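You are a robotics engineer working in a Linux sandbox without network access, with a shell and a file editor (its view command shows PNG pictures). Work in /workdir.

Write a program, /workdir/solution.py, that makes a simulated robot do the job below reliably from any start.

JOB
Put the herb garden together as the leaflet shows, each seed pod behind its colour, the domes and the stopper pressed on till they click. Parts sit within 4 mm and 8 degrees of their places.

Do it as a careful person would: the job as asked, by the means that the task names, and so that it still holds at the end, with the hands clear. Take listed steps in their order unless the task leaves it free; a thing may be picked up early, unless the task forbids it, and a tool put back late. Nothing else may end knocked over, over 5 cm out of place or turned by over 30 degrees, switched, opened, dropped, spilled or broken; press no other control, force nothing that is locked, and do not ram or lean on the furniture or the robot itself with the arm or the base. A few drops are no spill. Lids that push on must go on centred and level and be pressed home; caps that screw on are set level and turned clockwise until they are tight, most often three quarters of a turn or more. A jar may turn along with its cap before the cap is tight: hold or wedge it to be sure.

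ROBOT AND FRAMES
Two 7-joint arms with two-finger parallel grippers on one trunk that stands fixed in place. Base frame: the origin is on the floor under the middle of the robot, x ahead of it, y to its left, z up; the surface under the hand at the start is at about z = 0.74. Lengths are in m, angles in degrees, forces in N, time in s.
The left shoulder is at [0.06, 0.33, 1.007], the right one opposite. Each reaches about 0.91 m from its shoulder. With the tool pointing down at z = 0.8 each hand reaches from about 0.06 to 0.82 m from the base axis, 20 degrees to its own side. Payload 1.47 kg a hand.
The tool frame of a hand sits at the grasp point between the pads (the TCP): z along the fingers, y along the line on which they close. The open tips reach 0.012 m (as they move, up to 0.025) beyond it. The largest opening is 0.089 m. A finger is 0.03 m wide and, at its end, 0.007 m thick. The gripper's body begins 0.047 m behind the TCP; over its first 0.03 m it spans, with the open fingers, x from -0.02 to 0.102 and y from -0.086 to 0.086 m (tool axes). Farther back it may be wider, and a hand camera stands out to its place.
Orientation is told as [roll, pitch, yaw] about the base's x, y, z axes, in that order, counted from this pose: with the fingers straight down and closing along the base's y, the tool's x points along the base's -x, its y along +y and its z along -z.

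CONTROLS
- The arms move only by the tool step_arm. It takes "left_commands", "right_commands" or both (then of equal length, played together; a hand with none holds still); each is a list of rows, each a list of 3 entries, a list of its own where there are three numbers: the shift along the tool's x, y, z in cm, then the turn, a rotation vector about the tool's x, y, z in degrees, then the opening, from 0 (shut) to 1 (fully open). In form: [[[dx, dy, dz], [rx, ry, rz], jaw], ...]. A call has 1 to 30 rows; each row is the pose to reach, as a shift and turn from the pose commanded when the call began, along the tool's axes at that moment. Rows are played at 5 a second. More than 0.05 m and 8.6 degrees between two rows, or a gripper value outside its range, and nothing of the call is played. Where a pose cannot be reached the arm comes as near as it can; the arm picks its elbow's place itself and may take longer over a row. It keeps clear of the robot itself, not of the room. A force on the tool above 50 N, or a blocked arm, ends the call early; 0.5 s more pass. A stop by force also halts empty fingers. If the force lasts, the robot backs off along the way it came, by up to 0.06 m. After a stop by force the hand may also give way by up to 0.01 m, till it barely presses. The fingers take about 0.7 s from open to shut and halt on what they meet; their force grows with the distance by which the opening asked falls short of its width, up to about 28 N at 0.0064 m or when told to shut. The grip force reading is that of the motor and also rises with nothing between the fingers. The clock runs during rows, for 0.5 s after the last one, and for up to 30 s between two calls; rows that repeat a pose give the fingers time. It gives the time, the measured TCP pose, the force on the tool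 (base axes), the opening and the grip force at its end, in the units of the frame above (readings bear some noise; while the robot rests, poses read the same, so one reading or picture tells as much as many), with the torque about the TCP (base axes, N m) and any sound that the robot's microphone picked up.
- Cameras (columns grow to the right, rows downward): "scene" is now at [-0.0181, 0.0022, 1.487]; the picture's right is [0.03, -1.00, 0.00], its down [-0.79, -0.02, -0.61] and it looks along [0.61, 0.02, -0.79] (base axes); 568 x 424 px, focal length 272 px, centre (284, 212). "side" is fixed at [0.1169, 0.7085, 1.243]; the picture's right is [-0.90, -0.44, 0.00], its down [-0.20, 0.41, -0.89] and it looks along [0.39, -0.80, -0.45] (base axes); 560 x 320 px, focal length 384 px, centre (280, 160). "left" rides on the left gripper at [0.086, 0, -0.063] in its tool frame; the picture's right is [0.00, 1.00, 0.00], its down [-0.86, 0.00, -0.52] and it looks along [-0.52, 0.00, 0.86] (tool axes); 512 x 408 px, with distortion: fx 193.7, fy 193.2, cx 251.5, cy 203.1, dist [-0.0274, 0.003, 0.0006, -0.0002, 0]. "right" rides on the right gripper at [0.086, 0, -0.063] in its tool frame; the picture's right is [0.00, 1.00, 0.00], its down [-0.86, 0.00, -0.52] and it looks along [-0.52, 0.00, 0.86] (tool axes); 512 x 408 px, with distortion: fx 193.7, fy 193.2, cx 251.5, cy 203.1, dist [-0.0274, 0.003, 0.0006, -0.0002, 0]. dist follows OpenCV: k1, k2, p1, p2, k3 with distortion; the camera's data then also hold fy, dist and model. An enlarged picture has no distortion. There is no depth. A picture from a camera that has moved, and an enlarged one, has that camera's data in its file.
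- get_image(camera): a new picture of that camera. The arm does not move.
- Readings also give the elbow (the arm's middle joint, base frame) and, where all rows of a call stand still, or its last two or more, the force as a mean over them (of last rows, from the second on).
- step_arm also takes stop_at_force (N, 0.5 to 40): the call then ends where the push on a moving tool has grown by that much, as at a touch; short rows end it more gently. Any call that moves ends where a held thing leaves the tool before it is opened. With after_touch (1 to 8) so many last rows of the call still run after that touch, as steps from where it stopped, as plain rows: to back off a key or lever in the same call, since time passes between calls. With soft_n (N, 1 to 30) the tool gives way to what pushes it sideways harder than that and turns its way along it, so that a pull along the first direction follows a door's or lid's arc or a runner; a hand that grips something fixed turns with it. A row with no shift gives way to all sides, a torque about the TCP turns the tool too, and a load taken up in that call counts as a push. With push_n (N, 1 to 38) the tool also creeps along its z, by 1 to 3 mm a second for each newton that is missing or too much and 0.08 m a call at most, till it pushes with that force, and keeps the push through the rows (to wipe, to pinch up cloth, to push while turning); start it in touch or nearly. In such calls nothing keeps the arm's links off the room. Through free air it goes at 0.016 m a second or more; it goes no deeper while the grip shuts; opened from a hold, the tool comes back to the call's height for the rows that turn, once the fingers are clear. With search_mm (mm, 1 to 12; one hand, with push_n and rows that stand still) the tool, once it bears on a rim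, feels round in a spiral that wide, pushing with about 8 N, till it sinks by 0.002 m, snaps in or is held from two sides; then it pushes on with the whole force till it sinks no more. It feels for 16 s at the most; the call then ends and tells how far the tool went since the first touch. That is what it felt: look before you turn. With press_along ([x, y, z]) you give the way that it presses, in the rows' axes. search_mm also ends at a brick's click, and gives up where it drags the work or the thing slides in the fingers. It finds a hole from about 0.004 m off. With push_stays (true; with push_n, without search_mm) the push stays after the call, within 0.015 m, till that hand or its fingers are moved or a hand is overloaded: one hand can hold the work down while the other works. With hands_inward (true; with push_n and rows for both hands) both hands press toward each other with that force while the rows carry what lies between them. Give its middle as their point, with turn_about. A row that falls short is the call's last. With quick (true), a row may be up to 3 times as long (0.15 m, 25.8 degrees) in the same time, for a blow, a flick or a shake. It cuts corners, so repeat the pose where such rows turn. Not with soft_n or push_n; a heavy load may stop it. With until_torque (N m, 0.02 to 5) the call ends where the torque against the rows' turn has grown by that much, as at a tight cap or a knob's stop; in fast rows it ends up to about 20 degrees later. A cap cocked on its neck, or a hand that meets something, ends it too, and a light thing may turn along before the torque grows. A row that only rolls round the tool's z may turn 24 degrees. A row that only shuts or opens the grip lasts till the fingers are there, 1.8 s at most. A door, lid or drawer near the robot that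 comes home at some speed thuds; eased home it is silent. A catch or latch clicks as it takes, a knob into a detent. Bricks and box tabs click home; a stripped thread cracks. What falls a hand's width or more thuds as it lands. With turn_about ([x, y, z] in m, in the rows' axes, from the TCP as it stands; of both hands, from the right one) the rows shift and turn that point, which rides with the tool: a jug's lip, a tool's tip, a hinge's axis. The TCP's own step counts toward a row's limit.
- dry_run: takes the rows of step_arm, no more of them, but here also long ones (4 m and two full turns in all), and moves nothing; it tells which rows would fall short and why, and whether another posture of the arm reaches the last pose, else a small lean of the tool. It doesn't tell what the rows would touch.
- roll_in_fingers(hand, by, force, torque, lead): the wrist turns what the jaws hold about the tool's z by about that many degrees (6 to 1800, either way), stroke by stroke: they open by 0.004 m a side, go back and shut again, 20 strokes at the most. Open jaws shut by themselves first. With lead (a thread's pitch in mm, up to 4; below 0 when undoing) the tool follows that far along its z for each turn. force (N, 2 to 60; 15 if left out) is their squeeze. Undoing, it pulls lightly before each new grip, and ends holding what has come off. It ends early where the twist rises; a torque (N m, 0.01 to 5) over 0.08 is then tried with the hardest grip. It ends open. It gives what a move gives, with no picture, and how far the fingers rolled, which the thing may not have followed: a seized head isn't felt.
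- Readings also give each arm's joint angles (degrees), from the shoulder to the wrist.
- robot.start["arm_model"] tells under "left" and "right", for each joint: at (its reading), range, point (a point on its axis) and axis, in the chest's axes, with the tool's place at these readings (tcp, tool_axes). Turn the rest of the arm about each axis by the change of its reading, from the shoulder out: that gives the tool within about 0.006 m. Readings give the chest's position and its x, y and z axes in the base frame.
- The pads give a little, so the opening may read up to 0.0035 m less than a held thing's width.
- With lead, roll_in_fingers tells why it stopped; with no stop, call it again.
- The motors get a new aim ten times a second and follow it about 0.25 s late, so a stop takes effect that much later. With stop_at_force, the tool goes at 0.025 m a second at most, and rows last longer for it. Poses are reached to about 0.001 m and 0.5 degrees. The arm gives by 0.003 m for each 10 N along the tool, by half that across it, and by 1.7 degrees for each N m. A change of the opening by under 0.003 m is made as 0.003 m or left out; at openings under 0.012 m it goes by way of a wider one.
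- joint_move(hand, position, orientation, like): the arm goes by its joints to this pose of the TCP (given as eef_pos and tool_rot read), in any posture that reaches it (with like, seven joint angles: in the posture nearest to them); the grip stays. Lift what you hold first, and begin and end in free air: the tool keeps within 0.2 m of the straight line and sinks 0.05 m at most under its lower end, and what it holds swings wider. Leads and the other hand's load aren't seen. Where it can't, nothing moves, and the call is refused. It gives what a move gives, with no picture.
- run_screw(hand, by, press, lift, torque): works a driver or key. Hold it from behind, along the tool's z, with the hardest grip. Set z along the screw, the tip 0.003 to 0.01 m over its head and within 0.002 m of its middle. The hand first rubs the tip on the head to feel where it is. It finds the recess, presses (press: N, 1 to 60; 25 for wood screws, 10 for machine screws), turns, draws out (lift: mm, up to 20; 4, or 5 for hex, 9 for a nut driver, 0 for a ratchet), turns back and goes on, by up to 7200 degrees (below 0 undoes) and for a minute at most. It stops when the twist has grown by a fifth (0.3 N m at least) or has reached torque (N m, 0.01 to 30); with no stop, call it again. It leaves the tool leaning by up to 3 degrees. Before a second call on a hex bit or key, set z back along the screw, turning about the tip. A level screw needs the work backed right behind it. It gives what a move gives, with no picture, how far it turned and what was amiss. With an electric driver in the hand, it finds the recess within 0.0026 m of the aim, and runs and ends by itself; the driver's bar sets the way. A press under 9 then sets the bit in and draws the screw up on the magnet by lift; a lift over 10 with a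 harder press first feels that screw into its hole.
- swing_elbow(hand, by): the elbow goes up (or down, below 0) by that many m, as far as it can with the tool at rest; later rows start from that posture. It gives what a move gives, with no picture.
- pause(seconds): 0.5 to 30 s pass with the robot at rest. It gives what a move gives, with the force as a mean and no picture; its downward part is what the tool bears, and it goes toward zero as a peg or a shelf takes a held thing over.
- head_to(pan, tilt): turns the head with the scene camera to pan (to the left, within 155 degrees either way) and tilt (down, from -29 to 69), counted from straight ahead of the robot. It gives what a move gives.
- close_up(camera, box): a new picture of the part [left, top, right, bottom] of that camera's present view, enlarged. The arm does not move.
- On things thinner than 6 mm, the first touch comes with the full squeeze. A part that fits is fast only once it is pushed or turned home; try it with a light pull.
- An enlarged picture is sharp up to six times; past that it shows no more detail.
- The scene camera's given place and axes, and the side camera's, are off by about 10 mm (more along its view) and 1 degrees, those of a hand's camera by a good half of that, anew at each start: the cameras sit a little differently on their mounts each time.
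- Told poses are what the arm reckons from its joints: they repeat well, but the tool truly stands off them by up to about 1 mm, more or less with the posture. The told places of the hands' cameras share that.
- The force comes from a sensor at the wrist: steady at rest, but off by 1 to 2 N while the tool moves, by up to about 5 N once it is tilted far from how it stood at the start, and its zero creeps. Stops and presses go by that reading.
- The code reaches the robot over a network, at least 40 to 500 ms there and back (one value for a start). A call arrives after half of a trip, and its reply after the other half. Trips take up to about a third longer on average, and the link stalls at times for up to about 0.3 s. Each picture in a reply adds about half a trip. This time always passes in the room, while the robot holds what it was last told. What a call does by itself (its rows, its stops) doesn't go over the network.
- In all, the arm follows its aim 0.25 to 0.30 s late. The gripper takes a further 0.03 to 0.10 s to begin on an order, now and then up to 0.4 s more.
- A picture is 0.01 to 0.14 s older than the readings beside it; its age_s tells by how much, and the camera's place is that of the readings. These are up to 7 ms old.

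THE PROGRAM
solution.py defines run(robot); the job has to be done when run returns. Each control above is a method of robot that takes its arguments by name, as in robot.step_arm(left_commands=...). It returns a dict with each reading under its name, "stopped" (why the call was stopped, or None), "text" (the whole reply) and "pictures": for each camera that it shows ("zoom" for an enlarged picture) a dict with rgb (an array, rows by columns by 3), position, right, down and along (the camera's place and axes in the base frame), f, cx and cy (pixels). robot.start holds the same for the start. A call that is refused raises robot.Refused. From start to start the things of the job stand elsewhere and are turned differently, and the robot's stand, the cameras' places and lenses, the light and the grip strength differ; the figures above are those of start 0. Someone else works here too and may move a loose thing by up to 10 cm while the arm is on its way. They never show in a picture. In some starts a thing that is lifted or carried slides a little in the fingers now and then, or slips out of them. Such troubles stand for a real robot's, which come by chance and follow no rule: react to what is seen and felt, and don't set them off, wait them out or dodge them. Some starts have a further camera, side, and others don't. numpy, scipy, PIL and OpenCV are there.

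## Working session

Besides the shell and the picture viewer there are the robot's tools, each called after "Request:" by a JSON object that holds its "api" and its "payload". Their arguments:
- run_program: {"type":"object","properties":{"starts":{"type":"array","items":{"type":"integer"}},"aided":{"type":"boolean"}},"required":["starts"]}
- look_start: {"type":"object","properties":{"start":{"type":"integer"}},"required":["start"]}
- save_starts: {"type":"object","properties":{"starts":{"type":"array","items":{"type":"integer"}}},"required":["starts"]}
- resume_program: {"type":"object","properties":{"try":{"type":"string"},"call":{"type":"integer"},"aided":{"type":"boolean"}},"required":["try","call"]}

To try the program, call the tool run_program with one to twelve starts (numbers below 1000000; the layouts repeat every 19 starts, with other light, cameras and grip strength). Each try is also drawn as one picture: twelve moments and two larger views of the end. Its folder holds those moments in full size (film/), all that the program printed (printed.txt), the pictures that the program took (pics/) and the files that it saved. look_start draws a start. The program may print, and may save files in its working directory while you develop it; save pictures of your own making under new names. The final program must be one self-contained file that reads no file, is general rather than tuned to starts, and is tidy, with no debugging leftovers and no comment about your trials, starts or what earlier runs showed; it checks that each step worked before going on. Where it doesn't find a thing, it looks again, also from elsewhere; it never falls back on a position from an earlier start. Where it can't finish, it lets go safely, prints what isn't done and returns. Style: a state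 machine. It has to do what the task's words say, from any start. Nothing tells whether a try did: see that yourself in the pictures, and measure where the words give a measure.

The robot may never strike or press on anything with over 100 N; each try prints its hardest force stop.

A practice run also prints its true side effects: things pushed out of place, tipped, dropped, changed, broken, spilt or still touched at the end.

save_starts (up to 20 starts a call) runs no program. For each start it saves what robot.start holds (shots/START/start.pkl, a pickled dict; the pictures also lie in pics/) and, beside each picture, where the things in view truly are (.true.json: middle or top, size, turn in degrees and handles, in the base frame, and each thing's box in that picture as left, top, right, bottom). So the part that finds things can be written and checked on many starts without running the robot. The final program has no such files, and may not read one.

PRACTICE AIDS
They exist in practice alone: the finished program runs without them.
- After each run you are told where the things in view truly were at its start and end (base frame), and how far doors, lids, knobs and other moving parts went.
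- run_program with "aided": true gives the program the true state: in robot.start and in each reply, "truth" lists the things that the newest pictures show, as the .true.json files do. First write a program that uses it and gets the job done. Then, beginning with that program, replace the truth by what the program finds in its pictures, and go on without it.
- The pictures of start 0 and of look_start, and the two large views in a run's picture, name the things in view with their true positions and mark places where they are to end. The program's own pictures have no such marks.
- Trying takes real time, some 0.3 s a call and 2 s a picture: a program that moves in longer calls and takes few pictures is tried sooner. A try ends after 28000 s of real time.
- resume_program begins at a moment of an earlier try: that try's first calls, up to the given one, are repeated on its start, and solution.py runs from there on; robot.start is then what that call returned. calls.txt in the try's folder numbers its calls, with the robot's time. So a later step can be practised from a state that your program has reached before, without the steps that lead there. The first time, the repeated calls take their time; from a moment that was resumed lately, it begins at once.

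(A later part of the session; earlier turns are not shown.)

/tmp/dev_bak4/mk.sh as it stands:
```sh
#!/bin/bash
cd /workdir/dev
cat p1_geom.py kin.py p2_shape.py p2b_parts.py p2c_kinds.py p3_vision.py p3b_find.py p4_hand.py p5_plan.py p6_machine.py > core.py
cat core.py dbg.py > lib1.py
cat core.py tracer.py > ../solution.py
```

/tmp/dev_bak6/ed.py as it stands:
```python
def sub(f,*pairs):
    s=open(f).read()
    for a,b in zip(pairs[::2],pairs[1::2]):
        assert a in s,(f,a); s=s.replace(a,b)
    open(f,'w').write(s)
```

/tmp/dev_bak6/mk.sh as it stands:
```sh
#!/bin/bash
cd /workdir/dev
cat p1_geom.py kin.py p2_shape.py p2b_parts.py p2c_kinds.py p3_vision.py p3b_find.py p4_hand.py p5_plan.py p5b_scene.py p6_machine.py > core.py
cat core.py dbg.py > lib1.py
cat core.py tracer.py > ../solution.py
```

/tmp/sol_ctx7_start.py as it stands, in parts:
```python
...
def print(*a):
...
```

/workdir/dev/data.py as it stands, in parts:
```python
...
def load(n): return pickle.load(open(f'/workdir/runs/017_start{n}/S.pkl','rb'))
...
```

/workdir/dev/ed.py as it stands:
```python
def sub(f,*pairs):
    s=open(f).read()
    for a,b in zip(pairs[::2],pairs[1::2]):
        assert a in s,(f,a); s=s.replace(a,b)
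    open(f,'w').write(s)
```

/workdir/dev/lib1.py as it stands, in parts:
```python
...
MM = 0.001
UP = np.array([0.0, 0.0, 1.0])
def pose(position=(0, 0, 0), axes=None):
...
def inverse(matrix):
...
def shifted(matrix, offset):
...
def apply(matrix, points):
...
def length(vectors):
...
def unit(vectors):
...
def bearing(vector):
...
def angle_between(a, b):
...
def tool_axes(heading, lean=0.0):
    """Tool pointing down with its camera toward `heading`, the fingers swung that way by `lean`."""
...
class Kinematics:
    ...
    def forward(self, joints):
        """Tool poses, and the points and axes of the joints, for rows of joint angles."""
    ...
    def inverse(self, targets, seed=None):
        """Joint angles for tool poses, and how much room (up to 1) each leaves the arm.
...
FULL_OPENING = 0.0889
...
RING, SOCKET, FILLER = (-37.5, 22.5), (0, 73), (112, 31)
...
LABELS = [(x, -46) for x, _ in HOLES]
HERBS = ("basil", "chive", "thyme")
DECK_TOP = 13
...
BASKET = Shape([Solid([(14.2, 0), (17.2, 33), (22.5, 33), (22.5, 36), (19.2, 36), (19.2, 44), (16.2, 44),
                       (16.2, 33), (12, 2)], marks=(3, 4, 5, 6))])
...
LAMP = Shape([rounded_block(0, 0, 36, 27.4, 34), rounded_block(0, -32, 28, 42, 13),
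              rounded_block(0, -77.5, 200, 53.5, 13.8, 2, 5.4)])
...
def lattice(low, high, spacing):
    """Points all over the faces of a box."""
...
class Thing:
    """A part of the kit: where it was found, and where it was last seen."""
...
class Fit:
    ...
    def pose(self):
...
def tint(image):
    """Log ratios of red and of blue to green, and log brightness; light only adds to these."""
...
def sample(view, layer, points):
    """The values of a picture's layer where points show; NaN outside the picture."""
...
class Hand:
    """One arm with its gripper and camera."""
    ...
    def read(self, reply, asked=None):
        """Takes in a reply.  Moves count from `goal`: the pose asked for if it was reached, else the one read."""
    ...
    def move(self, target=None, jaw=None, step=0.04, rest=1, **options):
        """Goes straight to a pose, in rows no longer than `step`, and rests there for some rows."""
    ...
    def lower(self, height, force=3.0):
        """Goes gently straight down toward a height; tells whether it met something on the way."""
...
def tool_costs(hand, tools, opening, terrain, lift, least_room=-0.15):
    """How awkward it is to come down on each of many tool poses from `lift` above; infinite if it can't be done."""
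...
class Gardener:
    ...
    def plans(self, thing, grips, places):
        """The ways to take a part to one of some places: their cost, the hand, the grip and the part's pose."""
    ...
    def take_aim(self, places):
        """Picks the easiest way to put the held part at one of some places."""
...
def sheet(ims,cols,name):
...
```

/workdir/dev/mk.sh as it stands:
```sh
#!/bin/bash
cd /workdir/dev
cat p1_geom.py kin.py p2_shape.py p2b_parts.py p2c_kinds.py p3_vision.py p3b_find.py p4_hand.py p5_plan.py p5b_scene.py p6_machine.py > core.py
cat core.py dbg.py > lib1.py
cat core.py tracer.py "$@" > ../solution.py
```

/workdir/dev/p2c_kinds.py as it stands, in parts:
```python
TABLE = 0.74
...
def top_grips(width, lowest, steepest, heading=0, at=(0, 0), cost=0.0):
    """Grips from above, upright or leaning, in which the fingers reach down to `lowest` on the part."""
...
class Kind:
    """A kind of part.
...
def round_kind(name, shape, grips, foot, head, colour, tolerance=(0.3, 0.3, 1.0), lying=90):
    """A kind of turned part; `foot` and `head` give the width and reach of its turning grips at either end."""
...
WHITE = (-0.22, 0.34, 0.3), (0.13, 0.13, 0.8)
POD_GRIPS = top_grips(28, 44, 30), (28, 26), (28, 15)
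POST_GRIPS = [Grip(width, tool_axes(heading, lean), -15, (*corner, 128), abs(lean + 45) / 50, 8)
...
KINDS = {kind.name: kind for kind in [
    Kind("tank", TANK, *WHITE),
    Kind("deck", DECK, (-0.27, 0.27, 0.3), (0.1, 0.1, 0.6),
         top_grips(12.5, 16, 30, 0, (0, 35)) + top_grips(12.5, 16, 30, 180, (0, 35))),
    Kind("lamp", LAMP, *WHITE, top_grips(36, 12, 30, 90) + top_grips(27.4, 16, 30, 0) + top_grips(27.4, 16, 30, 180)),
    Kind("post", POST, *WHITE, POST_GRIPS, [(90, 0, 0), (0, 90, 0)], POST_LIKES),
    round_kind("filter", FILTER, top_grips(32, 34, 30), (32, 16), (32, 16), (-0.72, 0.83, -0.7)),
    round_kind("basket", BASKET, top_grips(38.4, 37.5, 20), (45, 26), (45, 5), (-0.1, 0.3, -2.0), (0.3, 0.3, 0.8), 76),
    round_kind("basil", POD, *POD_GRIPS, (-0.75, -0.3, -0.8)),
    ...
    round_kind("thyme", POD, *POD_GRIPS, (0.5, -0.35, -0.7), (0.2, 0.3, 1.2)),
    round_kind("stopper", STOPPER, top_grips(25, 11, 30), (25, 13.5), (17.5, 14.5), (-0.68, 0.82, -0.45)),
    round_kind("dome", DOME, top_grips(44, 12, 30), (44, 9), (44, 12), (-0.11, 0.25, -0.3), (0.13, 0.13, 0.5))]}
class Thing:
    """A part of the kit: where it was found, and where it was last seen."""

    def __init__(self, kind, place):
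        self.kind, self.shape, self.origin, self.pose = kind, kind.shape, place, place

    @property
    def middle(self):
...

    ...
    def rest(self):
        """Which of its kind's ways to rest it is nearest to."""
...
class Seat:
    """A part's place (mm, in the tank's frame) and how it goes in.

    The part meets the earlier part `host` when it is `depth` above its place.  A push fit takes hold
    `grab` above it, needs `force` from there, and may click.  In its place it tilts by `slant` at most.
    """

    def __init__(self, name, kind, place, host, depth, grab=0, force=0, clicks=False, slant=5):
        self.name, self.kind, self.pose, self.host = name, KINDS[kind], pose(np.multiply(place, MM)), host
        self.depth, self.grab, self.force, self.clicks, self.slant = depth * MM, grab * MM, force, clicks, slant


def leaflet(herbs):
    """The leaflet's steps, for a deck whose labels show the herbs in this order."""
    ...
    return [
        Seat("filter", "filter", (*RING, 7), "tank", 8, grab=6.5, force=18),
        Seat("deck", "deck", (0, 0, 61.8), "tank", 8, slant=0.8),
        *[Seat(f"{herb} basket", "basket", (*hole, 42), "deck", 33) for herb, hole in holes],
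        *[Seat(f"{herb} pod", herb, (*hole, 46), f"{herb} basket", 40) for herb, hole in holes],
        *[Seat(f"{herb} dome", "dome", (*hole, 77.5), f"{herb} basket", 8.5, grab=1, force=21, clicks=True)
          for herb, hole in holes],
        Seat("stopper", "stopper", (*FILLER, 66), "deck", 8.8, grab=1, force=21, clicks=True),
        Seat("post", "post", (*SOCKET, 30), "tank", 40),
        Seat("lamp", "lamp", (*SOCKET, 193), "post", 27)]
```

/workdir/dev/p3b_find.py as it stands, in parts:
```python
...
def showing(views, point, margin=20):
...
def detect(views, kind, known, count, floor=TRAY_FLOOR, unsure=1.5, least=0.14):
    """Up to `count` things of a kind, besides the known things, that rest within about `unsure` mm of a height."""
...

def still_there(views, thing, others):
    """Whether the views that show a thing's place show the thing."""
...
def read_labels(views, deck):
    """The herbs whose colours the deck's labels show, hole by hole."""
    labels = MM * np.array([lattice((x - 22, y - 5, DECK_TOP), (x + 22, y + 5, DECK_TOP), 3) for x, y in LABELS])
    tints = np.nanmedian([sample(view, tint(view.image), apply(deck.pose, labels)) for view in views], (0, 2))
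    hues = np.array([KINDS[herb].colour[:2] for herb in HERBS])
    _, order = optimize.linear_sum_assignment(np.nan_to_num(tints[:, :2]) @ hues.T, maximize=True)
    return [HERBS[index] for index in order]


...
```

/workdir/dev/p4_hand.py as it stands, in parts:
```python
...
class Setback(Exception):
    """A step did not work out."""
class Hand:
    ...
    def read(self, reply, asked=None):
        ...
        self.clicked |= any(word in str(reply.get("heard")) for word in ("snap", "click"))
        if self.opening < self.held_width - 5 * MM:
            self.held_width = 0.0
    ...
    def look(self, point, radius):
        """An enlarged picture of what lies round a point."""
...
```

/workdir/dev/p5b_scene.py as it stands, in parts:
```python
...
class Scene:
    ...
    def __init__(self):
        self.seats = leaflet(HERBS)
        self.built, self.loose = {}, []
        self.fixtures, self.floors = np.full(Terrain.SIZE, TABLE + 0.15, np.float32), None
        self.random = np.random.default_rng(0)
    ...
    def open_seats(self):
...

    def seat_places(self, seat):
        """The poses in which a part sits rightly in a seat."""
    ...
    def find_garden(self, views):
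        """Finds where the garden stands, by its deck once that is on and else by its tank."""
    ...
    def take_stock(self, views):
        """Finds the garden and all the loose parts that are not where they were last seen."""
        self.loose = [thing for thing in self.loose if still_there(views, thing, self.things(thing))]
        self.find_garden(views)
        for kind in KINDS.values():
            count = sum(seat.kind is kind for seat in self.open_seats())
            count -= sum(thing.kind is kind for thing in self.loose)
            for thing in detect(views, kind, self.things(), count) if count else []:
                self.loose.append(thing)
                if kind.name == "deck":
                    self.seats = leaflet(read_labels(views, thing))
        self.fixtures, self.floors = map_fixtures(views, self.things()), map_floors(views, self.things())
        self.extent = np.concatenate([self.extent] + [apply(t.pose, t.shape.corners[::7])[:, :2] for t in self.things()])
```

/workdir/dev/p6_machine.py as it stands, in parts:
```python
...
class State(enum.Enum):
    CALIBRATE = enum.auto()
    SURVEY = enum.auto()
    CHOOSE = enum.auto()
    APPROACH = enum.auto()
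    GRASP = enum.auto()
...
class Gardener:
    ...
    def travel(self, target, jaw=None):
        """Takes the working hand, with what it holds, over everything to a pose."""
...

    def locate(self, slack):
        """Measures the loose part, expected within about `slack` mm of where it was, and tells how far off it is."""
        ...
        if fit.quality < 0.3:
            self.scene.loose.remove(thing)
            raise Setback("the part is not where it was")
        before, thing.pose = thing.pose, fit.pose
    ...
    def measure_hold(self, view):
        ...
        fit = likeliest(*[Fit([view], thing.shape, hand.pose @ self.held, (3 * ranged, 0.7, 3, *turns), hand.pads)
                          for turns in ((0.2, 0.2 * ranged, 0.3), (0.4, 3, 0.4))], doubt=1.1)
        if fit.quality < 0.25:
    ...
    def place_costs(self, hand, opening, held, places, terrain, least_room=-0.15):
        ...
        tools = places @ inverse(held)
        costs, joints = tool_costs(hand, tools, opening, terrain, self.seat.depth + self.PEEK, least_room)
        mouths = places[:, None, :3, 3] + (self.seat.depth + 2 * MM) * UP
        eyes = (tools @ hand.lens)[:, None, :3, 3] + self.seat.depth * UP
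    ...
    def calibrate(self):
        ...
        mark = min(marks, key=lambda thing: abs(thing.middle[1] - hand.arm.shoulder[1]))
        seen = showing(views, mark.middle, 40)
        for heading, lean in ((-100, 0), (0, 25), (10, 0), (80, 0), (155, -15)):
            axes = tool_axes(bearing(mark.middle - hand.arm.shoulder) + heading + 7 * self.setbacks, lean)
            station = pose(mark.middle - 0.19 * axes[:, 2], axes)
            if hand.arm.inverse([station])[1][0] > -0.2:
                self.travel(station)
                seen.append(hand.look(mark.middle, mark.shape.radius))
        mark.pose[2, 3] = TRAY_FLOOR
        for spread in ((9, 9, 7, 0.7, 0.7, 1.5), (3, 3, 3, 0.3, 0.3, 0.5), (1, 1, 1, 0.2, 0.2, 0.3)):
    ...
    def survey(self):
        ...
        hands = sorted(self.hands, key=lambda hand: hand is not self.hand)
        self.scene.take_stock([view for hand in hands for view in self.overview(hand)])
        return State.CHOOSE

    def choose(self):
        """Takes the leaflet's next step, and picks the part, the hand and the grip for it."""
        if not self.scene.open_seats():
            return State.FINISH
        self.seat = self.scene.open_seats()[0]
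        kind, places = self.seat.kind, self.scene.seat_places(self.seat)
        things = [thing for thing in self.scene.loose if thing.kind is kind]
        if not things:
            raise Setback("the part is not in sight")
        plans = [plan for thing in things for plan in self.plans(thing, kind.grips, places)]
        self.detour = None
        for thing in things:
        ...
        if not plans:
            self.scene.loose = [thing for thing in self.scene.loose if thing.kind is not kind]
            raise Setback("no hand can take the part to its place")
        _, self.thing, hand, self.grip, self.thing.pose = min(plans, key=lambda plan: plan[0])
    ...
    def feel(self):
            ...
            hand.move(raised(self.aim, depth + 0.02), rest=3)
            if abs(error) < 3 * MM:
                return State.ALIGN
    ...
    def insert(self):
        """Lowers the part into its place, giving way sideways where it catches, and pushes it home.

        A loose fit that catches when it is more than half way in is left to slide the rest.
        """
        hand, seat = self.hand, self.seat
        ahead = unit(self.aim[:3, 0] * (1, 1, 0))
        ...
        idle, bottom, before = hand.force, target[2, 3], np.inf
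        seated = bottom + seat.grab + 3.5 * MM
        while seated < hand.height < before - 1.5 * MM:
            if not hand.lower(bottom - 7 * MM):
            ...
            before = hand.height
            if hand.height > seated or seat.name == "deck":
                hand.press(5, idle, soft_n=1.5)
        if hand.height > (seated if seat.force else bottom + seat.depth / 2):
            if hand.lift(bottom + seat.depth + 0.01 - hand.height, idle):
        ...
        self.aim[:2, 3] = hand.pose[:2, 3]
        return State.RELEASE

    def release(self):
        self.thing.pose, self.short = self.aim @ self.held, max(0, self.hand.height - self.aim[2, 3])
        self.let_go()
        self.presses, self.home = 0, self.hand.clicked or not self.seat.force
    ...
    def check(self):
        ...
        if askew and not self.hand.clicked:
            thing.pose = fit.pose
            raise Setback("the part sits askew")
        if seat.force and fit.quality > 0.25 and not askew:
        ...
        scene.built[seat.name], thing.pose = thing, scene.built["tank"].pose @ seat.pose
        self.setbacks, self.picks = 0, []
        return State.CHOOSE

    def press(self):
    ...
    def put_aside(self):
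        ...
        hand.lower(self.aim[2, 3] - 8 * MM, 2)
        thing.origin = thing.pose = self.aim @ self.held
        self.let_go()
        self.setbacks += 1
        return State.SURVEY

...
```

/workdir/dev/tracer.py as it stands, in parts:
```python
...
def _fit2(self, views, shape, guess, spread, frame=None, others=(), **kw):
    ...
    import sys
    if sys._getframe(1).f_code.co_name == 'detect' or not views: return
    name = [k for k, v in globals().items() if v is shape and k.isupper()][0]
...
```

```bash
cd /workdir/dev; python - <<'E'
from ed import sub
sub('p2c_kinds.py',
'POD_GRIPS = top_grips(28, 44, 30), (28, 26), (28, 15)',
'''POD_GRIPS = top_grips(28, 42, 30), (28, 26), (28, 15)
BASKET_GRIPS = top_grips(44.3, 22, 20) + top_grips(38, 37.2, 20, cost=2.0), (44.3, 26), (44.3, 5)
LAMP_GRIPS = top_grips(27.4, 16, 30, 0) + top_grips(27.4, 16, 30, 180) + top_grips(36, 12, 30, 90, cost=0.7)''',
'''    Kind("lamp", LAMP, *WHITE, top_grips(36, 12, 30, 90) + top_grips(27.4, 16, 30, 0) + top_grips(27.4, 16, 30, 180)),''',
'''    Kind("lamp", LAMP, *WHITE, LAMP_GRIPS),''',
'''round_kind("basket", BASKET, top_grips(38.4, 37.5, 20), (45, 26), (45, 5), (-0.1, 0.3, -2.0), (0.3, 0.3, 0.8), 76),''',
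'''round_kind("basket", BASKET, *BASKET_GRIPS, (-0.1, 0.3, -2.0), (0.3, 0.3, 0.8), 76),''',
'top_grips(25, 11, 30)','top_grips(25, 10.3, 30)',
'''    """A part of the kit: where it was found, and where it was last seen."""

    def __init__(self, kind, place):
        self.kind, self.shape, self.origin, self.pose = kind, kind.shape, place, place
''','''    """A part of the kit: where it was found, and where it was last seen.  A stray lies on or against others."""

    def __init__(self, kind, place, stray=False):
        self.kind, self.shape, self.origin, self.pose, self.stray = kind, kind.shape, place, place, stray
''',
'''    The part meets the earlier part `host` when it is `depth` above its place.  A push fit takes hold
    `grab` above it, needs `force` from there, and may click.  In its place it tilts by `slant` at most.
    """

    def __init__(self, name, kind, place, host, depth, grab=0, force=0, clicks=False, slant=5):
        self.name, self.kind, self.pose, self.host = name, KINDS[kind], pose(np.multiply(place, MM)), host
        self.depth, self.grab, self.force, self.clicks, self.slant = depth * MM, grab * MM, force, clicks, slant
''','''    The part meets the earlier part `host` when it is `depth` above its place, and should sink by
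    itself till it is less than `free` above it.  From `slack` above it, it slides home when let go,
    or else is pushed home with `force`, and may click.  In its place it tilts by `slant` at most.
    """

    def __init__(self, name, kind, place, host, depth, free, slack, force=0, clicks=False, slant=5):
        self.name, self.kind, self.pose, self.host = name, KINDS[kind], pose(np.multiply(place, MM)), host
        self.depth, self.free, self.slack = depth * MM, free * MM, slack * MM
        self.force, self.clicks, self.slant = force, clicks, slant
''',
'''        Seat("filter", "filter", (*RING, 7), "tank", 8, grab=6.5, force=18),
        Seat("deck", "deck", (0, 0, 61.8), "tank", 8, slant=0.8),
        *[Seat(f"{herb} basket", "basket", (*hole, 42), "deck", 33) for herb, hole in holes],
        *[Seat(f"{herb} pod", herb, (*hole, 46), f"{herb} basket", 40) for herb, hole in holes],
        *[Seat(f"{herb} dome", "dome", (*hole, 77.5), f"{herb} basket", 8.5, grab=1, force=21, clicks=True)
          for herb, hole in holes],
        Seat("stopper", "stopper", (*FILLER, 66), "deck", 8.8, grab=1, force=21, clicks=True),
        Seat("post", "post", (*SOCKET, 30), "tank", 40),
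        Seat("lamp", "lamp", (*SOCKET, 193), "post", 27)]
''','''        Seat("filter", "filter", (*RING, 7), "tank", 8, 10, 10, force=18),
        Seat("deck", "deck", (0, 0, 61.8), "tank", 8, -2, 4, slant=0.8),
        *[Seat(f"{herb} basket", "basket", (*hole, 42), "deck", 33, 15, 20) for herb, hole in holes],
        *[Seat(f"{herb} pod", herb, (*hole, 46), f"{herb} basket", 40, 3.5, 20) for herb, hole in holes],
        *[Seat(f"{herb} dome", "dome", (*hole, 77.5), f"{herb} basket", 8.5, 4.5, 4.5, force=21, clicks=True)
          for herb, hole in holes],
        Seat("stopper", "stopper", (*FILLER, 66), "deck", 8.8, 4.5, 4.5, force=21, clicks=True),
        Seat("post", "post", (*SOCKET, 30), "tank", 40, 3.5, 20),
        Seat("lamp", "lamp", (*SOCKET, 193), "post", 27, 1, 3)]
''')
sub('p4_hand.py','if self.opening < self.held_width - 5 * MM:','if self.held_width and self.opening < self.held_width / 2:')
sub('p5b_scene.py',
'        self.built, self.loose = {}, []\n','        self.built, self.loose, self.lost = {}, [], []\n',
'''    def seat_places(self, seat):''','''    def missing(self, kind):
        """How many parts of a kind are still to be found."""
        return sum(seat.kind is kind for seat in self.open_seats()) - sum(thing.kind is kind for thing in self.loose)

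    def lose(self, things):
        self.lost += things
        self.loose = [thing for thing in self.loose if thing not in things]

    def seat_places(self, seat):''',
'''        self.loose = [thing for thing in self.loose if still_there(views, thing, self.things(thing))]
        self.find_garden(views)
        for kind in KINDS.values():
            count = sum(seat.kind is kind for seat in self.open_seats())
            count -= sum(thing.kind is kind for thing in self.loose)
            for thing in detect(views, kind, self.things(), count) if count else []:
                self.loose.append(thing)
                if kind.name == "deck":
                    self.seats = leaflet(read_labels(views, thing))
''','''        self.lose([thing for thing in self.loose if not still_there(views, thing, self.things(thing))])
        self.find_garden(views)
        for kind in KINDS.values():
            if self.missing(kind):
                self.loose += detect(views, kind, self.things(), self.missing(kind))
        self.lost = [thing for thing in self.lost if self.missing(thing.kind)]
''',
'''for t in self.things()])
''','''for t in self.things()])
        if "deck" in self.built and self.herbs is None:
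            self.herbs = read_labels(views, self.built["deck"])
            self.seats = leaflet(self.herbs)
''',
'        self.seats = leaflet(HERBS)\n','        self.seats, self.herbs = leaflet(HERBS), None\n')
sub('p6_machine.py',
'    SURVEY = enum.auto()\n','    SURVEY = enum.auto()\n    SEARCH = enum.auto()\n',
'''    def locate(self, slack):''','''    def look_around(self, point, radius, sides):
        """Pictures of a point from several sides, each given by the tool's heading and lean."""
        hand, terrain, views = self.hand, self.scene.terrain(), []
        for heading, lean in sides:
            axes = tool_axes(bearing(point - hand.arm.shoulder) + heading + 7 * self.setbacks, lean)
            station = pose(point - 0.19 * axes[:, 2], axes)
            if np.isfinite(tool_costs(hand, station[None], FULL_OPENING, terrain, 0, -0.2)[0][0]):
                self.travel(station)
                views.append(hand.look(point, radius))
        return views

    def locate(self, slack):''',
'''            self.scene.loose.remove(thing)
            raise Setback("the part is not where it was")''','''            self.scene.lose([thing])
            raise Setback("the part is not where it was")''',
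'''((0.2, 0.2 * ranged, 0.3), (0.4, 3, 0.4))], doubt=1.1)''','''((0.2, 0.2 * ranged, 0.3), (0.4, 6 if ranged else 3, 0.4))], doubt=1.1)''',
'''        costs, joints = tool_costs(hand, tools, opening, terrain, self.seat.depth + self.PEEK, least_room)
''','''        short = 0 if self.seat.force else self.seat.free
        costs, joints = tool_costs(hand, pose(short * UP) @ tools, opening, terrain,
                                   self.seat.depth + self.PEEK - short, least_room)
''',
'''        seen = showing(views, mark.middle, 40)
        for heading, lean in ((-100, 0), (0, 25), (10, 0), (80, 0), (155, -15)):
            axes = tool_axes(bearing(mark.middle - hand.arm.shoulder) + heading + 7 * self.setbacks, lean)
            station = pose(mark.middle - 0.19 * axes[:, 2], axes)
            if hand.arm.inverse([station])[1][0] > -0.2:
                self.travel(station)
                seen.append(hand.look(mark.middle, mark.shape.radius))
''','''        seen = showing(views, mark.middle, 40)
        seen += self.look_around(mark.middle, mark.shape.radius, ((-100, 0), (0, 25), (10, 0), (80, 0), (155, -15)))
''',
'''        self.scene.take_stock([view for hand in hands for view in self.overview(hand)])
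        return State.CHOOSE
''','''        self.scene.take_stock([view for hand in hands for view in self.overview(hand)])
        return State.SEARCH if self.scene.lost else State.CHOOSE

    def search(self):
        """Looks for lost parts, in any pose, round where each was last."""
        scene = self.scene
        for thing in scene.lost[::-1]:
            if scene.missing(thing.kind):
                point = np.append(thing.middle[:2], TABLE + 0.06)
                self.use(min(self.hands, key=lambda hand: length(point - hand.arm.shoulder)))
                views = self.look_around(point, 0.14, ((-110, -15), (-20, 0), (10, 30), (80, -15), (165, -20)))
                scene.loose += find_stray(views, thing.kind, point, scene.things())
        return State.CHOOSE
''',
'''        things = [thing for thing in self.scene.loose if thing.kind is kind]
        if not things:
            raise Setback("the part is not in sight")
''','''        things = [thing for thing in self.scene.loose if thing.kind is kind]
        things = [thing for thing in things if thing.stray] or things
        if not things:
            raise Setback("the part is not in sight")
''',
'''            self.scene.loose = [thing for thing in self.scene.loose if thing.kind is not kind]
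''','''            self.scene.lose(things)
''',
'if abs(error) < 3 * MM:','if abs(error) < 4.5 * MM:',
'''        """Lowers the part into its place, giving way sideways where it catches, and pushes it home.

        A loose fit that catches when it is more than half way in is left to slide the rest.
        """
''','''        """Lowers the part into its place, giving way sideways where it catches, and pushes it home."""
''',
'''        seated = bottom + seat.grab + 3.5 * MM
        while seated < hand.height < before - 1.5 * MM:''','''        while bottom + seat.free < hand.height < before - MM:''',
'''            if hand.height > seated or seat.name == "deck":
''','''            if hand.height > bottom + seat.free:
''',
'''        if hand.height > (seated if seat.force else bottom + seat.depth / 2):''','''        if hand.height > bottom + seat.slack:''',
'''            scene.loose.remove(thing)
            raise Setback("the part is not in its place")''','''            scene.lose([thing])
            raise Setback("the part is not in its place")''',
'''            thing.pose = fit.pose
            raise Setback("the part sits askew")''','''            thing.pose, thing.stray = fit.pose, True
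            raise Setback("the part sits askew")''',
'''        self.setbacks, self.picks = 0, []
        return State.CHOOSE
''','''        self.setbacks, self.picks = 0, []
        return State.SURVEY if seat.name == "deck" else State.CHOOSE
''',
'''        thing.origin = thing.pose = self.aim @ self.held
        self.let_go()
''','''        thing.origin = thing.pose = self.aim @ self.held
        thing.stray = False
        self.let_go()
''',
'''            return State.RELEASE
        if self.failed in (State.APPROACH''','''            return State.RELEASE
        if self.failed in (State.CARRY, State.PUT_ASIDE):
            self.thing.pose = hand.pose @ self.held
            self.scene.lose([self.thing])
        if self.failed in (State.APPROACH''')
sub('p3b_find.py','''def still_there(views, thing, others):''','''def find_stray(views, kind, near, known):
    return []


def still_there(views, thing, others):''')
E
cat t_lab.py; cat data.py; cat dbg.py
```

```text
from data import *
for n in NS:
    S=load(n); V=views(S,'ov') or views(S,''); 
    if n==NS[0]: print([v.name for v in V])
    for side in ('left','right'):
        vs=[v for v in V if v.hand.side==side]; w=wood_tint(vs)
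        for v in vs: v.hand.wood=w
    deck=[Thing(KINDS[k],T) for k,T in truth(S) if k=='deck'][0]
    d=detect(V,KINDS['deck'],[],1)[0]
    patches = MM * np.array([lattice((x - 22, y - 5, DECK_TOP), (x + 22, y + 5, DECK_TOP), 3) for x, y in LABELS])
    tints = np.nanmedian([sample(view, tint(view.image), apply(d.pose, patches)) for view in V], (0, 2))
    print(n,read_labels(V,d),tints[:,:2].ravel())
from lib1 import *
import pickle,time,sys
np.set_printoptions(precision=2,suppress=True,linewidth=190)
NS=(1,5,6,8,11,12,13,14,15,16,17,18)
def load(n): return pickle.load(open(f'/workdir/runs/017_start{n}/S.pkl','rb'))
def views(S,pre,hands=None):
    out=[]
    for k,p in S.items():
        if k.startswith(pre):
            h=FakeHand(p['T'],p['w'],np.eye(4)); h.side=p['side']; h.lens=S['lens'][h.side]; v=View(p,h); v.name=k; out.append(v)
    return out
def truth(S):
    out=[]
    for t in S['truth']:
        n=t['name']; x,y,z=t['centre']; f=t['foot_top_z'][0]; T=flat_pose(x,y,f,t['yaw'])
        if 'tray' in n or 'leaf' in n: continue
        if 'tank' in n: T=T@flat_pose(0,-0.0145,0)
        if 'grow lamp' in n: T=T@flat_pose(0,0.0455,0)
        if 'post' in n: T=flat_pose(x,y,z,t['yaw']+90)@pose((0.095,0,0),np.array([[0,0,-1],[1,0,0],[0,-1,0.]]))
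        key={'herb':'tank','filter':'filter','net':'basket','sprouting':'dome','filler':'stopper','lamp':'post'}.get(n.split()[0], n.split()[1] if n.startswith('grow') else n.split()[0])
        out.append((key,T))
    return out


# ---- dev helpers
def overlay(view, things, sc=1, colour=(255,0,0), others=(), gamma=1.0):
    im=np.clip(view.image,0,255); im=(255*(im/255)**gamma).astype('u1')
    im=cv2.resize(im,None,fx=sc,fy=sc,interpolation=cv2.INTER_CUBIC)
    for shape,T in things:
        P,uv,n=view.edge_points(shape,T,others)
        for u,v in uv: cv2.circle(im,(int(((u+.5)*sc-.5)*16),int(((v+.5)*sc-.5)*16)),12,colour,-1,cv2.LINE_AA,4)
    return im
def sheet(ims,cols,name):
    h=max(i.shape[0] for i in ims); w=max(i.shape[1] for i in ims)
    M=np.zeros(((len(ims)+cols-1)//cols*h,cols*w,3),np.uint8)
    for k,i in enumerate(ims): M[k//cols*h:k//cols*h+i.shape[0],k%cols*w:k%cols*w+i.shape[1]]=i
    cv2.imwrite(name,M[...,::-1])
class FakeHand:
    def __init__(s,pose_,opening,mount): s.pose,s.opening,s.mount=pose_,opening,mount
```

```bash
cd /workdir/dev; ./mk.sh; cat > t_lab2.py <<'E'
from rp import *
for d in sorted(glob.glob('/workdir/runs/02[169]_start*')):
    R=Run(d.split('/')[-1]); ns=[n for n in R.ns if R.t['views'][n]['state']=='survey'][:4]
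    fs=R.fits('grasp','DECK')
    if not fs: continue
    P=max([f for f in fs if f['n']==fs[0]['n']],key=lambda f:f['q'])['pose']; V=[R.view(n) for n in ns]
    labels = MM * np.array([lattice((x - 22, y - 5, DECK_TOP), (x + 22, y + 5, DECK_TOP), 3) for x, y in LABELS])
    o=[]
    for T in (P,Thing(KINDS['deck'],P).twin):
        tints = np.nanmedian([sample(view, tint(view.image)-view.hand.wood, apply(T, labels)) for view in V], (0, 2)); o.append(tints[:,:2].ravel())
    print(d.split('/')[-1],*o)
E
python t_lab2.py 2>&1 | grep -v Warn
```

```text
026_start14 [-0.39  0.18 -0.1   0.57  0.07  0.16] [-0.24  0.24 -0.24  0.21 -0.25  0.25]
026_start20 [-0.35  0.17 -0.07  0.58  0.07  0.07] [-0.22  0.25 -0.23  0.23 -0.22  0.26]
026_start25 [-0.37  0.19 -0.13  0.56  0.05  0.14] [-0.28  0.25 -0.28  0.23 -0.27  0.27]
026_start27 [-0.37  0.18 -0.1   0.56  0.05  0.15] [-0.26  0.27 -0.27  0.25 -0.25  0.28]
026_start30 [-0.39  0.18 -0.11  0.59  0.06  0.14] [-0.27  0.25 -0.27  0.26 -0.26  0.28]
026_start31 [-0.36  0.2  -0.12  0.55  0.06  0.17] [-0.25  0.26 -0.26  0.25 -0.25  0.29]
026_start32 [-0.38  0.18 -0.12  0.58  0.1   0.13] [-0.27  0.26 -0.29  0.25 -0.27  0.28]
026_start34 [-0.36  0.19 -0.12  0.56  0.06  0.16] [-0.26  0.25 -0.26  0.24 -0.26  0.28]
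029_start14 [-0.39  0.19 -0.1   0.57  0.08  0.15] [-0.24  0.24 -0.24  0.21 -0.25  0.25]
029_start20 [-0.35  0.15 -0.07  0.57  0.08  0.1 ] [-0.22  0.25 -0.23  0.23 -0.22  0.26]
029_start27 [-0.36  0.18 -0.11  0.56  0.07  0.14] [-0.25  0.27 -0.27  0.24 -0.25  0.28]
029_start30 [-0.38  0.2  -0.11  0.58  0.05  0.15] [-0.27  0.25 -0.27  0.26 -0.26  0.28]
029_start32 [-0.37  0.19 -0.12  0.58  0.06  0.16] [-0.27  0.26 -0.29  0.25 -0.27  0.28]
029_start34 [-0.37  0.19 -0.11  0.56  0.08  0.14] [-0.26  0.25 -0.26  0.24 -0.26  0.27]
029_start36 [-0.37  0.19 -0.09  0.59  0.07  0.14] [-0.25  0.26 -0.25  0.25 -0.25  0.27]
029_start40 [-0.29  0.25 -0.29  0.25 -0.29  0.24] [-0.09  0.15 -0.12  0.17 -0.16  0.16]
```

```bash
cd /workdir/dev; python - <<'E'
from ed import sub
sub('p3b_find.py',
'''    tints = np.nanmedian([sample(view, tint(view.image), apply(deck.pose, labels)) for view in views], (0, 2))
    hues = np.array([KINDS[herb].colour[:2] for herb in HERBS])
    _, order = optimize.linear_sum_assignment(np.nan_to_num(tints[:, :2]) @ hues.T, maximize=True)
    return [HERBS[index] for index in order]
''','''    tints = np.hstack([sample(view, tint(view.image) - view.hand.wood, apply(deck.pose, labels)) for view in views])
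    hues = unit(np.array([KINDS[herb].colour - deck.kind.colour for herb in HERBS])[:, :2])
    strengths = np.nanpercentile((tints - deck.kind.colour)[..., :2] @ hues.T, 75, axis=1)
    herbs = [HERBS[row.argmax()] for row in strengths if row.max() > 0.12]
    if len(set(herbs)) < len(HERBS):
        raise Setback("the deck's labels can't be read")
    return herbs
''')
E
./mk.sh; cat > t_lab2.py <<'E'
from rp import *
for d in sorted(glob.glob('/workdir/runs/02[69]_start*')):
    R=Run(d.split('/')[-1]); ns=[n for n in R.ns if R.t['views'][n]['state']=='survey']
    fs=R.fits('grasp','DECK')
    if not fs: continue
    P=max([f for f in fs if f['n']==fs[0]['n']],key=lambda f:f['q'])['pose']; V=[R.view(n) for n in ns[:4]]
    labels = MM * np.array([lattice((x - 22, y - 5, DECK_TOP), (x + 22, y + 5, DECK_TOP), 3) for x, y in LABELS])
    def st(V,T):
        deck=Thing(KINDS['deck'],T)
        tints = np.hstack([sample(view, tint(view.image) - view.hand.wood, apply(deck.pose, labels)) for view in V])
        hues = unit(np.array([KINDS[herb].colour - deck.kind.colour for herb in HERBS])[:, :2])
        return np.nanpercentile((tints - deck.kind.colour)[..., :2] @ hues.T, 75, axis=1).ravel()
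    print(d.split('/')[-1],st(V,P),st(V,Thing(KINDS['deck'],P).twin).max().round(2))
    late=[f for f in R.fits('survey','DECK') if f['pose'][2,3]>0.79]
    if late: f=max([f for f in late if f['n']==late[0]['n']],key=lambda f:f['q']); print('    built',st([R.view(n) for n in ns if f['n']-14<n<=f['n']],f['pose']))
E
python t_lab2.py 2>&1 | grep -v Warn
```

```text
026_start14 [ 0.26 -0.06 -0.03 -0.27  0.43 -0.04 -0.11  0.1   0.47] 0.07
026_start20 [ 0.29 -0.06  0.01 -0.26  0.47 -0.03 -0.03  0.04  0.55] 0.06
    built [ 0.25 -0.05  0.02 -0.25  0.43 -0.01 -0.1   0.1   0.52]
026_start25 [ 0.24 -0.06  0.01 -0.24  0.4  -0.07 -0.08  0.08  0.45] 0.04
026_start27 [ 0.24 -0.05 -0.   -0.27  0.43 -0.04 -0.09  0.09  0.48] 0.03
    built [ 0.24 -0.03 -0.02 -0.26  0.44 -0.04 -0.11  0.1   0.47]
026_start30 [ 0.27 -0.06 -0.01 -0.27  0.44 -0.06 -0.08  0.1   0.5 ] 0.03
026_start31 [ 0.2  -0.04 -0.01 -0.26  0.38 -0.05 -0.12  0.11  0.41] 0.04
026_start32 [ 0.35 -0.06 -0.02 -0.26  0.46 -0.06 -0.08  0.1   0.56] 0.04
    built [ 0.04 -0.07  0.38  0.03 -0.06  0.32  0.03 -0.06  0.33]
026_start34 [ 0.23 -0.05 -0.02 -0.25  0.4  -0.04 -0.1   0.1   0.47] 0.04
    built [ 0.3  -0.05 -0.02 -0.27  0.45 -0.05 -0.11  0.1   0.53]
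029_start14 [ 0.26 -0.05 -0.03 -0.27  0.43 -0.05 -0.11  0.1   0.47] 0.08
    built [ 0.26 -0.05 -0.01 -0.27  0.44 -0.05 -0.09  0.1   0.47]
029_start20 [ 0.28 -0.07  0.02 -0.27  0.47 -0.02 -0.07  0.07  0.59] 0.07
029_start27 [ 0.25 -0.05 -0.   -0.26  0.42 -0.04 -0.09  0.09  0.48] 0.04
029_start30 [ 0.27 -0.06 -0.01 -0.27  0.44 -0.06 -0.08  0.1   0.48] 0.03
029_start32 [ 0.34 -0.05 -0.02 -0.27  0.47 -0.06 -0.09  0.09  0.5 ] 0.04
    built [ 0.34 -0.05 -0.02 -0.21  0.45 -0.04 -0.1   0.1   0.56]
029_start34 [ 0.24 -0.05 -0.02 -0.25  0.4  -0.04 -0.1   0.1   0.47] 0.03
    built [ 0.29 -0.05 -0.02 -0.24  0.44 -0.05 -0.11  0.11  0.51]
029_start36 [ 0.25 -0.04 -0.02 -0.28  0.5  -0.04 -0.09  0.11  0.54] 0.04
029_start40 [ 0.03 -0.01 -0.    0.03 -0.02 -0.    0.04 -0.03  0.01] 0.33
```

```bash
cd /workdir/dev; cat > drops.py <<'E'

# ======== injected drops (development only) ========
_D = dict(plan={}, rng=np.random.default_rng(int(time.time()) % 100000))
_swing = Hand.swing
def _drop(hand, way):
    v = hand.pose[:3, :3].T @ way
    rows = [[(100 * v * k).tolist(), [0, 0, 0], 0.0 if k < 2 else min(1, (hand.opening + 0.02) / FULL_OPENING)] for k in (1, 2, 3, 3.5)]
    w, hand.held_width = hand.held_width, 0
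    hand.read(hand.robot.step_arm(**{hand.side + '_commands': rows}))
    hand.held_width = w
    print(f'DROPPED {_T["g"].seat.name} at {hand.pose[:3, 3].round(3)}')
    hand.move(jaw=0, rest=2)
    raise Setback('the part slipped out of the fingers (injected)')
def _swing2(self, target, joints, splits=3):
    g = _T['g']; key = g.seat and g.seat.name
    if self.held_width and _T['state'] == 'carry' and _D['plan'].get(key):
        share = _D['plan'][key].pop(0)
        a, b = self.joints, joints
        at = lambda s: self.arm.forward((a + (b - a) * s)[None])[0][0]
        way = unit(at(share + 0.01)[:3, 3] - at(share)[:3, 3]) * (1, 1, 0) * 0.025
        _swing(self, shifted(at(share), -2.5 * way), a + (b - a) * share)
        _drop(self, way)
    return _swing(self, target, joints, splits)
Hand.swing = _swing2
_stray = find_stray
def find_stray(views, kind, near, known):
    _T.setdefault('strays', []).append(dict(views=[v.n for v in views], kind=kind.name, near=near, known=[(t.kind.name, t.pose) for t in known]))
    pickle.dump(_T['strays'], open('strays.pkl', 'wb'))
    r = _stray(views, kind, near, known)
    print('    stray', kind.name, len(views), [((t.middle * 1000).round(), round(angle_between(t.pose[:3, 2], UP))) for t in r], 'truth', [(n, (c * 1000).round(), tl) for n, c, y, tl, f in _truth(_T['truth']) if kind.name in n and (tl > 5 or f[0] > 0.75)])
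    return r
E
sed -i "s/if sys._getframe(1).f_code.co_name == 'detect' or not views: return/if any(sys._getframe(k).f_code.co_name in ('detect', 'find_stray') for k in (1, 2)) or not views: return/" tracer.py
cat > x_gather.py <<'E'
def run(robot):
    g = resumed(robot, '029_start32', 199)
    sc = g.scene; sc.herbs = HERBS
    sc.lost = [Thing(KINDS['basket'], pose((0.52, -0.04, 0.9)))]
    def once(g, state):
        _T['state'] = state.name.lower(); getattr(g, state.name.lower())()
    once(g, State.SEARCH)
    # drop other parts on and around the garden
    tank = sc.built['tank'].pose
    for name, at in (('basil', (95, -25)), ('stopper', (-105, 20)), ('dome', (-40, 30)), ('thyme', (60, 25)), ('post', (-20, -40)), ('lamp', (0, -90))):
        try:
            g.seat = [s for s in sc.seats if s.kind.name == name][0]; kind = g.seat.kind; g.detour = None
            things = [t for t in sc.loose if t.kind is kind]
            _, g.thing, hand, g.grip, g.thing.pose = min([p for t in things for p in g.plans(t, kind.grips, sc.seat_places(g.seat))], key=lambda p: p[0])
            g.use(hand); once(g, State.APPROACH); once(g, State.GRASP)
            g.take_aim(sc.seat_places(g.seat))
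            spot = apply(tank, MM * np.array([*at, 135]))
            g.travel(shifted(g.aim, spot - (g.aim @ g.held)[:3, 3]))
            try: _drop(hand, np.array([0, 0.004, 0]))
            except Setback: pass
            g.let_go(); sc.loose.remove(g.thing); sc.lost = [Thing(kind, pose(spot))]
            once(g, State.SEARCH)
        except Setback as e: print('x', name, e)
    run_from(g, State.DONE)
E
./mk.sh resume.py drops.py x_gather.py
```

```text
(no output)
```

Request:
{"api": "resume_program", "payload": {"try": "029_start32", "call": 198, "aided": true}}

```text
start 32: the program ran to its end; ended at 795 s after 191 calls; force stops 0; side effects: garden plug on the floor; picture: runs/033_start32/film.png
truly, at the start (base frame, m): herb garden tank middle [0.523, -0.053, 0.775], turned 35.0 degrees; filter cartridge middle [0.648, 0.331, 0.77], turned -89.0 degrees; grow deck middle [0.537, 0.197, 0.76], turned 1.0 degrees; net basket middle [0.421, 0.329, 0.766], turned -89.0 degrees; basil seed pod middle [0.401, -0.403, 0.772], turned -88.0 degrees; net basket middle [0.497, 0.329, 0.766], turned -89.0 degrees; chive seed pod middle [0.396, -0.278, 0.772], turned -88.0 degrees; net basket middle [0.573, 0.33, 0.766], turned -89.0 degrees; thyme seed pod middle [0.398, -0.34, 0.772], turned -88.0 degrees; lamp post middle [0.526, -0.48, 0.752], turned -88.0 degrees; grow lamp middle [0.552, -0.388, 0.761], turned -178.0 degrees; sprouting dome middle [0.64, -0.265, 0.761], turned -88.0 degrees; sprouting dome middle [0.563, -0.268, 0.761], turned -88.0 degrees; sprouting dome middle [0.473, -0.272, 0.761], turned -88.0 degrees; filler stopper middle [0.472, -0.428, 0.755], turned -88.0 degrees; brown parts tray middle [0.521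, -0.368, 0.747], turned -88.0 degrees
truly, at the end (base frame, m): herb garden tank middle [0.523, -0.051, 0.775], turned 35.0 degrees; grow deck middle [0.531, -0.063, 0.818], turned 35.0 degrees; net basket middle [0.536, -0.071, 0.804], turned -161.0 degrees; basil seed pod middle [0.623, -0.025, 0.842], turned -57.0 degrees; net basket middle [0.47, -0.115, 0.842], turned -129.0 degrees; chive seed pod middle [0.396, -0.278, 0.772], turned -88.0 degrees; net basket middle [0.474, -0.114, 0.804], turned -177.0 degrees; thyme seed pod middle [0.566, -0.002, 0.842], turned -49.0 degrees; lamp post middle [0.641, -0.094, 0.748], turned 138.0 degrees; grow lamp middle [0.6, -0.165, 0.774], turned 36.0 degrees; sprouting dome middle [0.64, -0.266, 0.761], turned -88.0 degrees; sprouting dome middle [0.382, -0.195, 0.757], turned 90.0 degrees; sprouting dome middle [0.473, -0.272, 0.761], turned -88.0 degrees; filler stopper middle [0.326, 0.192, 0.013], turned 7.0 degrees; brown parts tray middle [0.521, -0.368, 0.747], turned -88.0 degrees; herb garden leaflet middle [0.811, -0.129, 0.873], turned -91.0 degrees
[226] DROPPED basil pod at [ 0.62 -0.02  0.94]
[250] DROPPED stopper at [ 0.43 -0.09  0.91]
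[251] call 251 step_arm heard thud, thud stopped None
[280] DROPPED basil dome at [ 0.48 -0.05  0.91]
[310] DROPPED thyme pod at [0.57 0.01 0.94]
[341] DROPPED post at [ 0.52 -0.07  1.  ]
[371] DROPPED lamp at [ 0.58 -0.12  0.91]
```

```bash
cd /workdir/dev; grep "stray\|^x" ../runs/033_start32/log.txt | cut -c1-260; cat > t_stray_view.py <<'E'
from rp import *
R=Run(sys.argv[1]); S=pickle.load(open(R.dir+'/strays.pkl','rb'))
ims=[]
for s in S:
    row=[cv2.resize(np.clip(R.view(n).image,0,255).astype('u1'),None,fx=0.58,fy=0.58,interpolation=cv2.INTER_AREA) for n in s['views']]
    ims+=row+[row[0]*0]*(5-len(row))
sheet(ims,5,'/tmp/m.png')
E
python t_stray_view.py 033
```

```text
    stray basket 5 [] truth [('net basket', array([536., -71., 804.]), 0), ('net basket', array([ 475., -114.,  844.]), 0), ('net basket', array([ 475., -114.,  804.]), 0)]
    stray basil 3 [] truth [('basil seed pod', array([624., -26., 842.]), 0)]
    stray stopper 5 [] truth [('filler stopper', array([326., 192.,  13.]), 90)]
    stray dome 5 [] truth [('sprouting dome', array([ 382., -195.,  757.]), 180)]
    stray thyme 5 [] truth [('thyme seed pod', array([566.,  -3., 842.]), 0)]
    stray post 5 [] truth [('lamp post', array([643., -96., 748.]), 90)]
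    stray lamp 5 [] truth [('lamp post', array([641., -94., 748.]), 90), ('grow lamp', array([ 600., -165.,  774.]), 9)]
```

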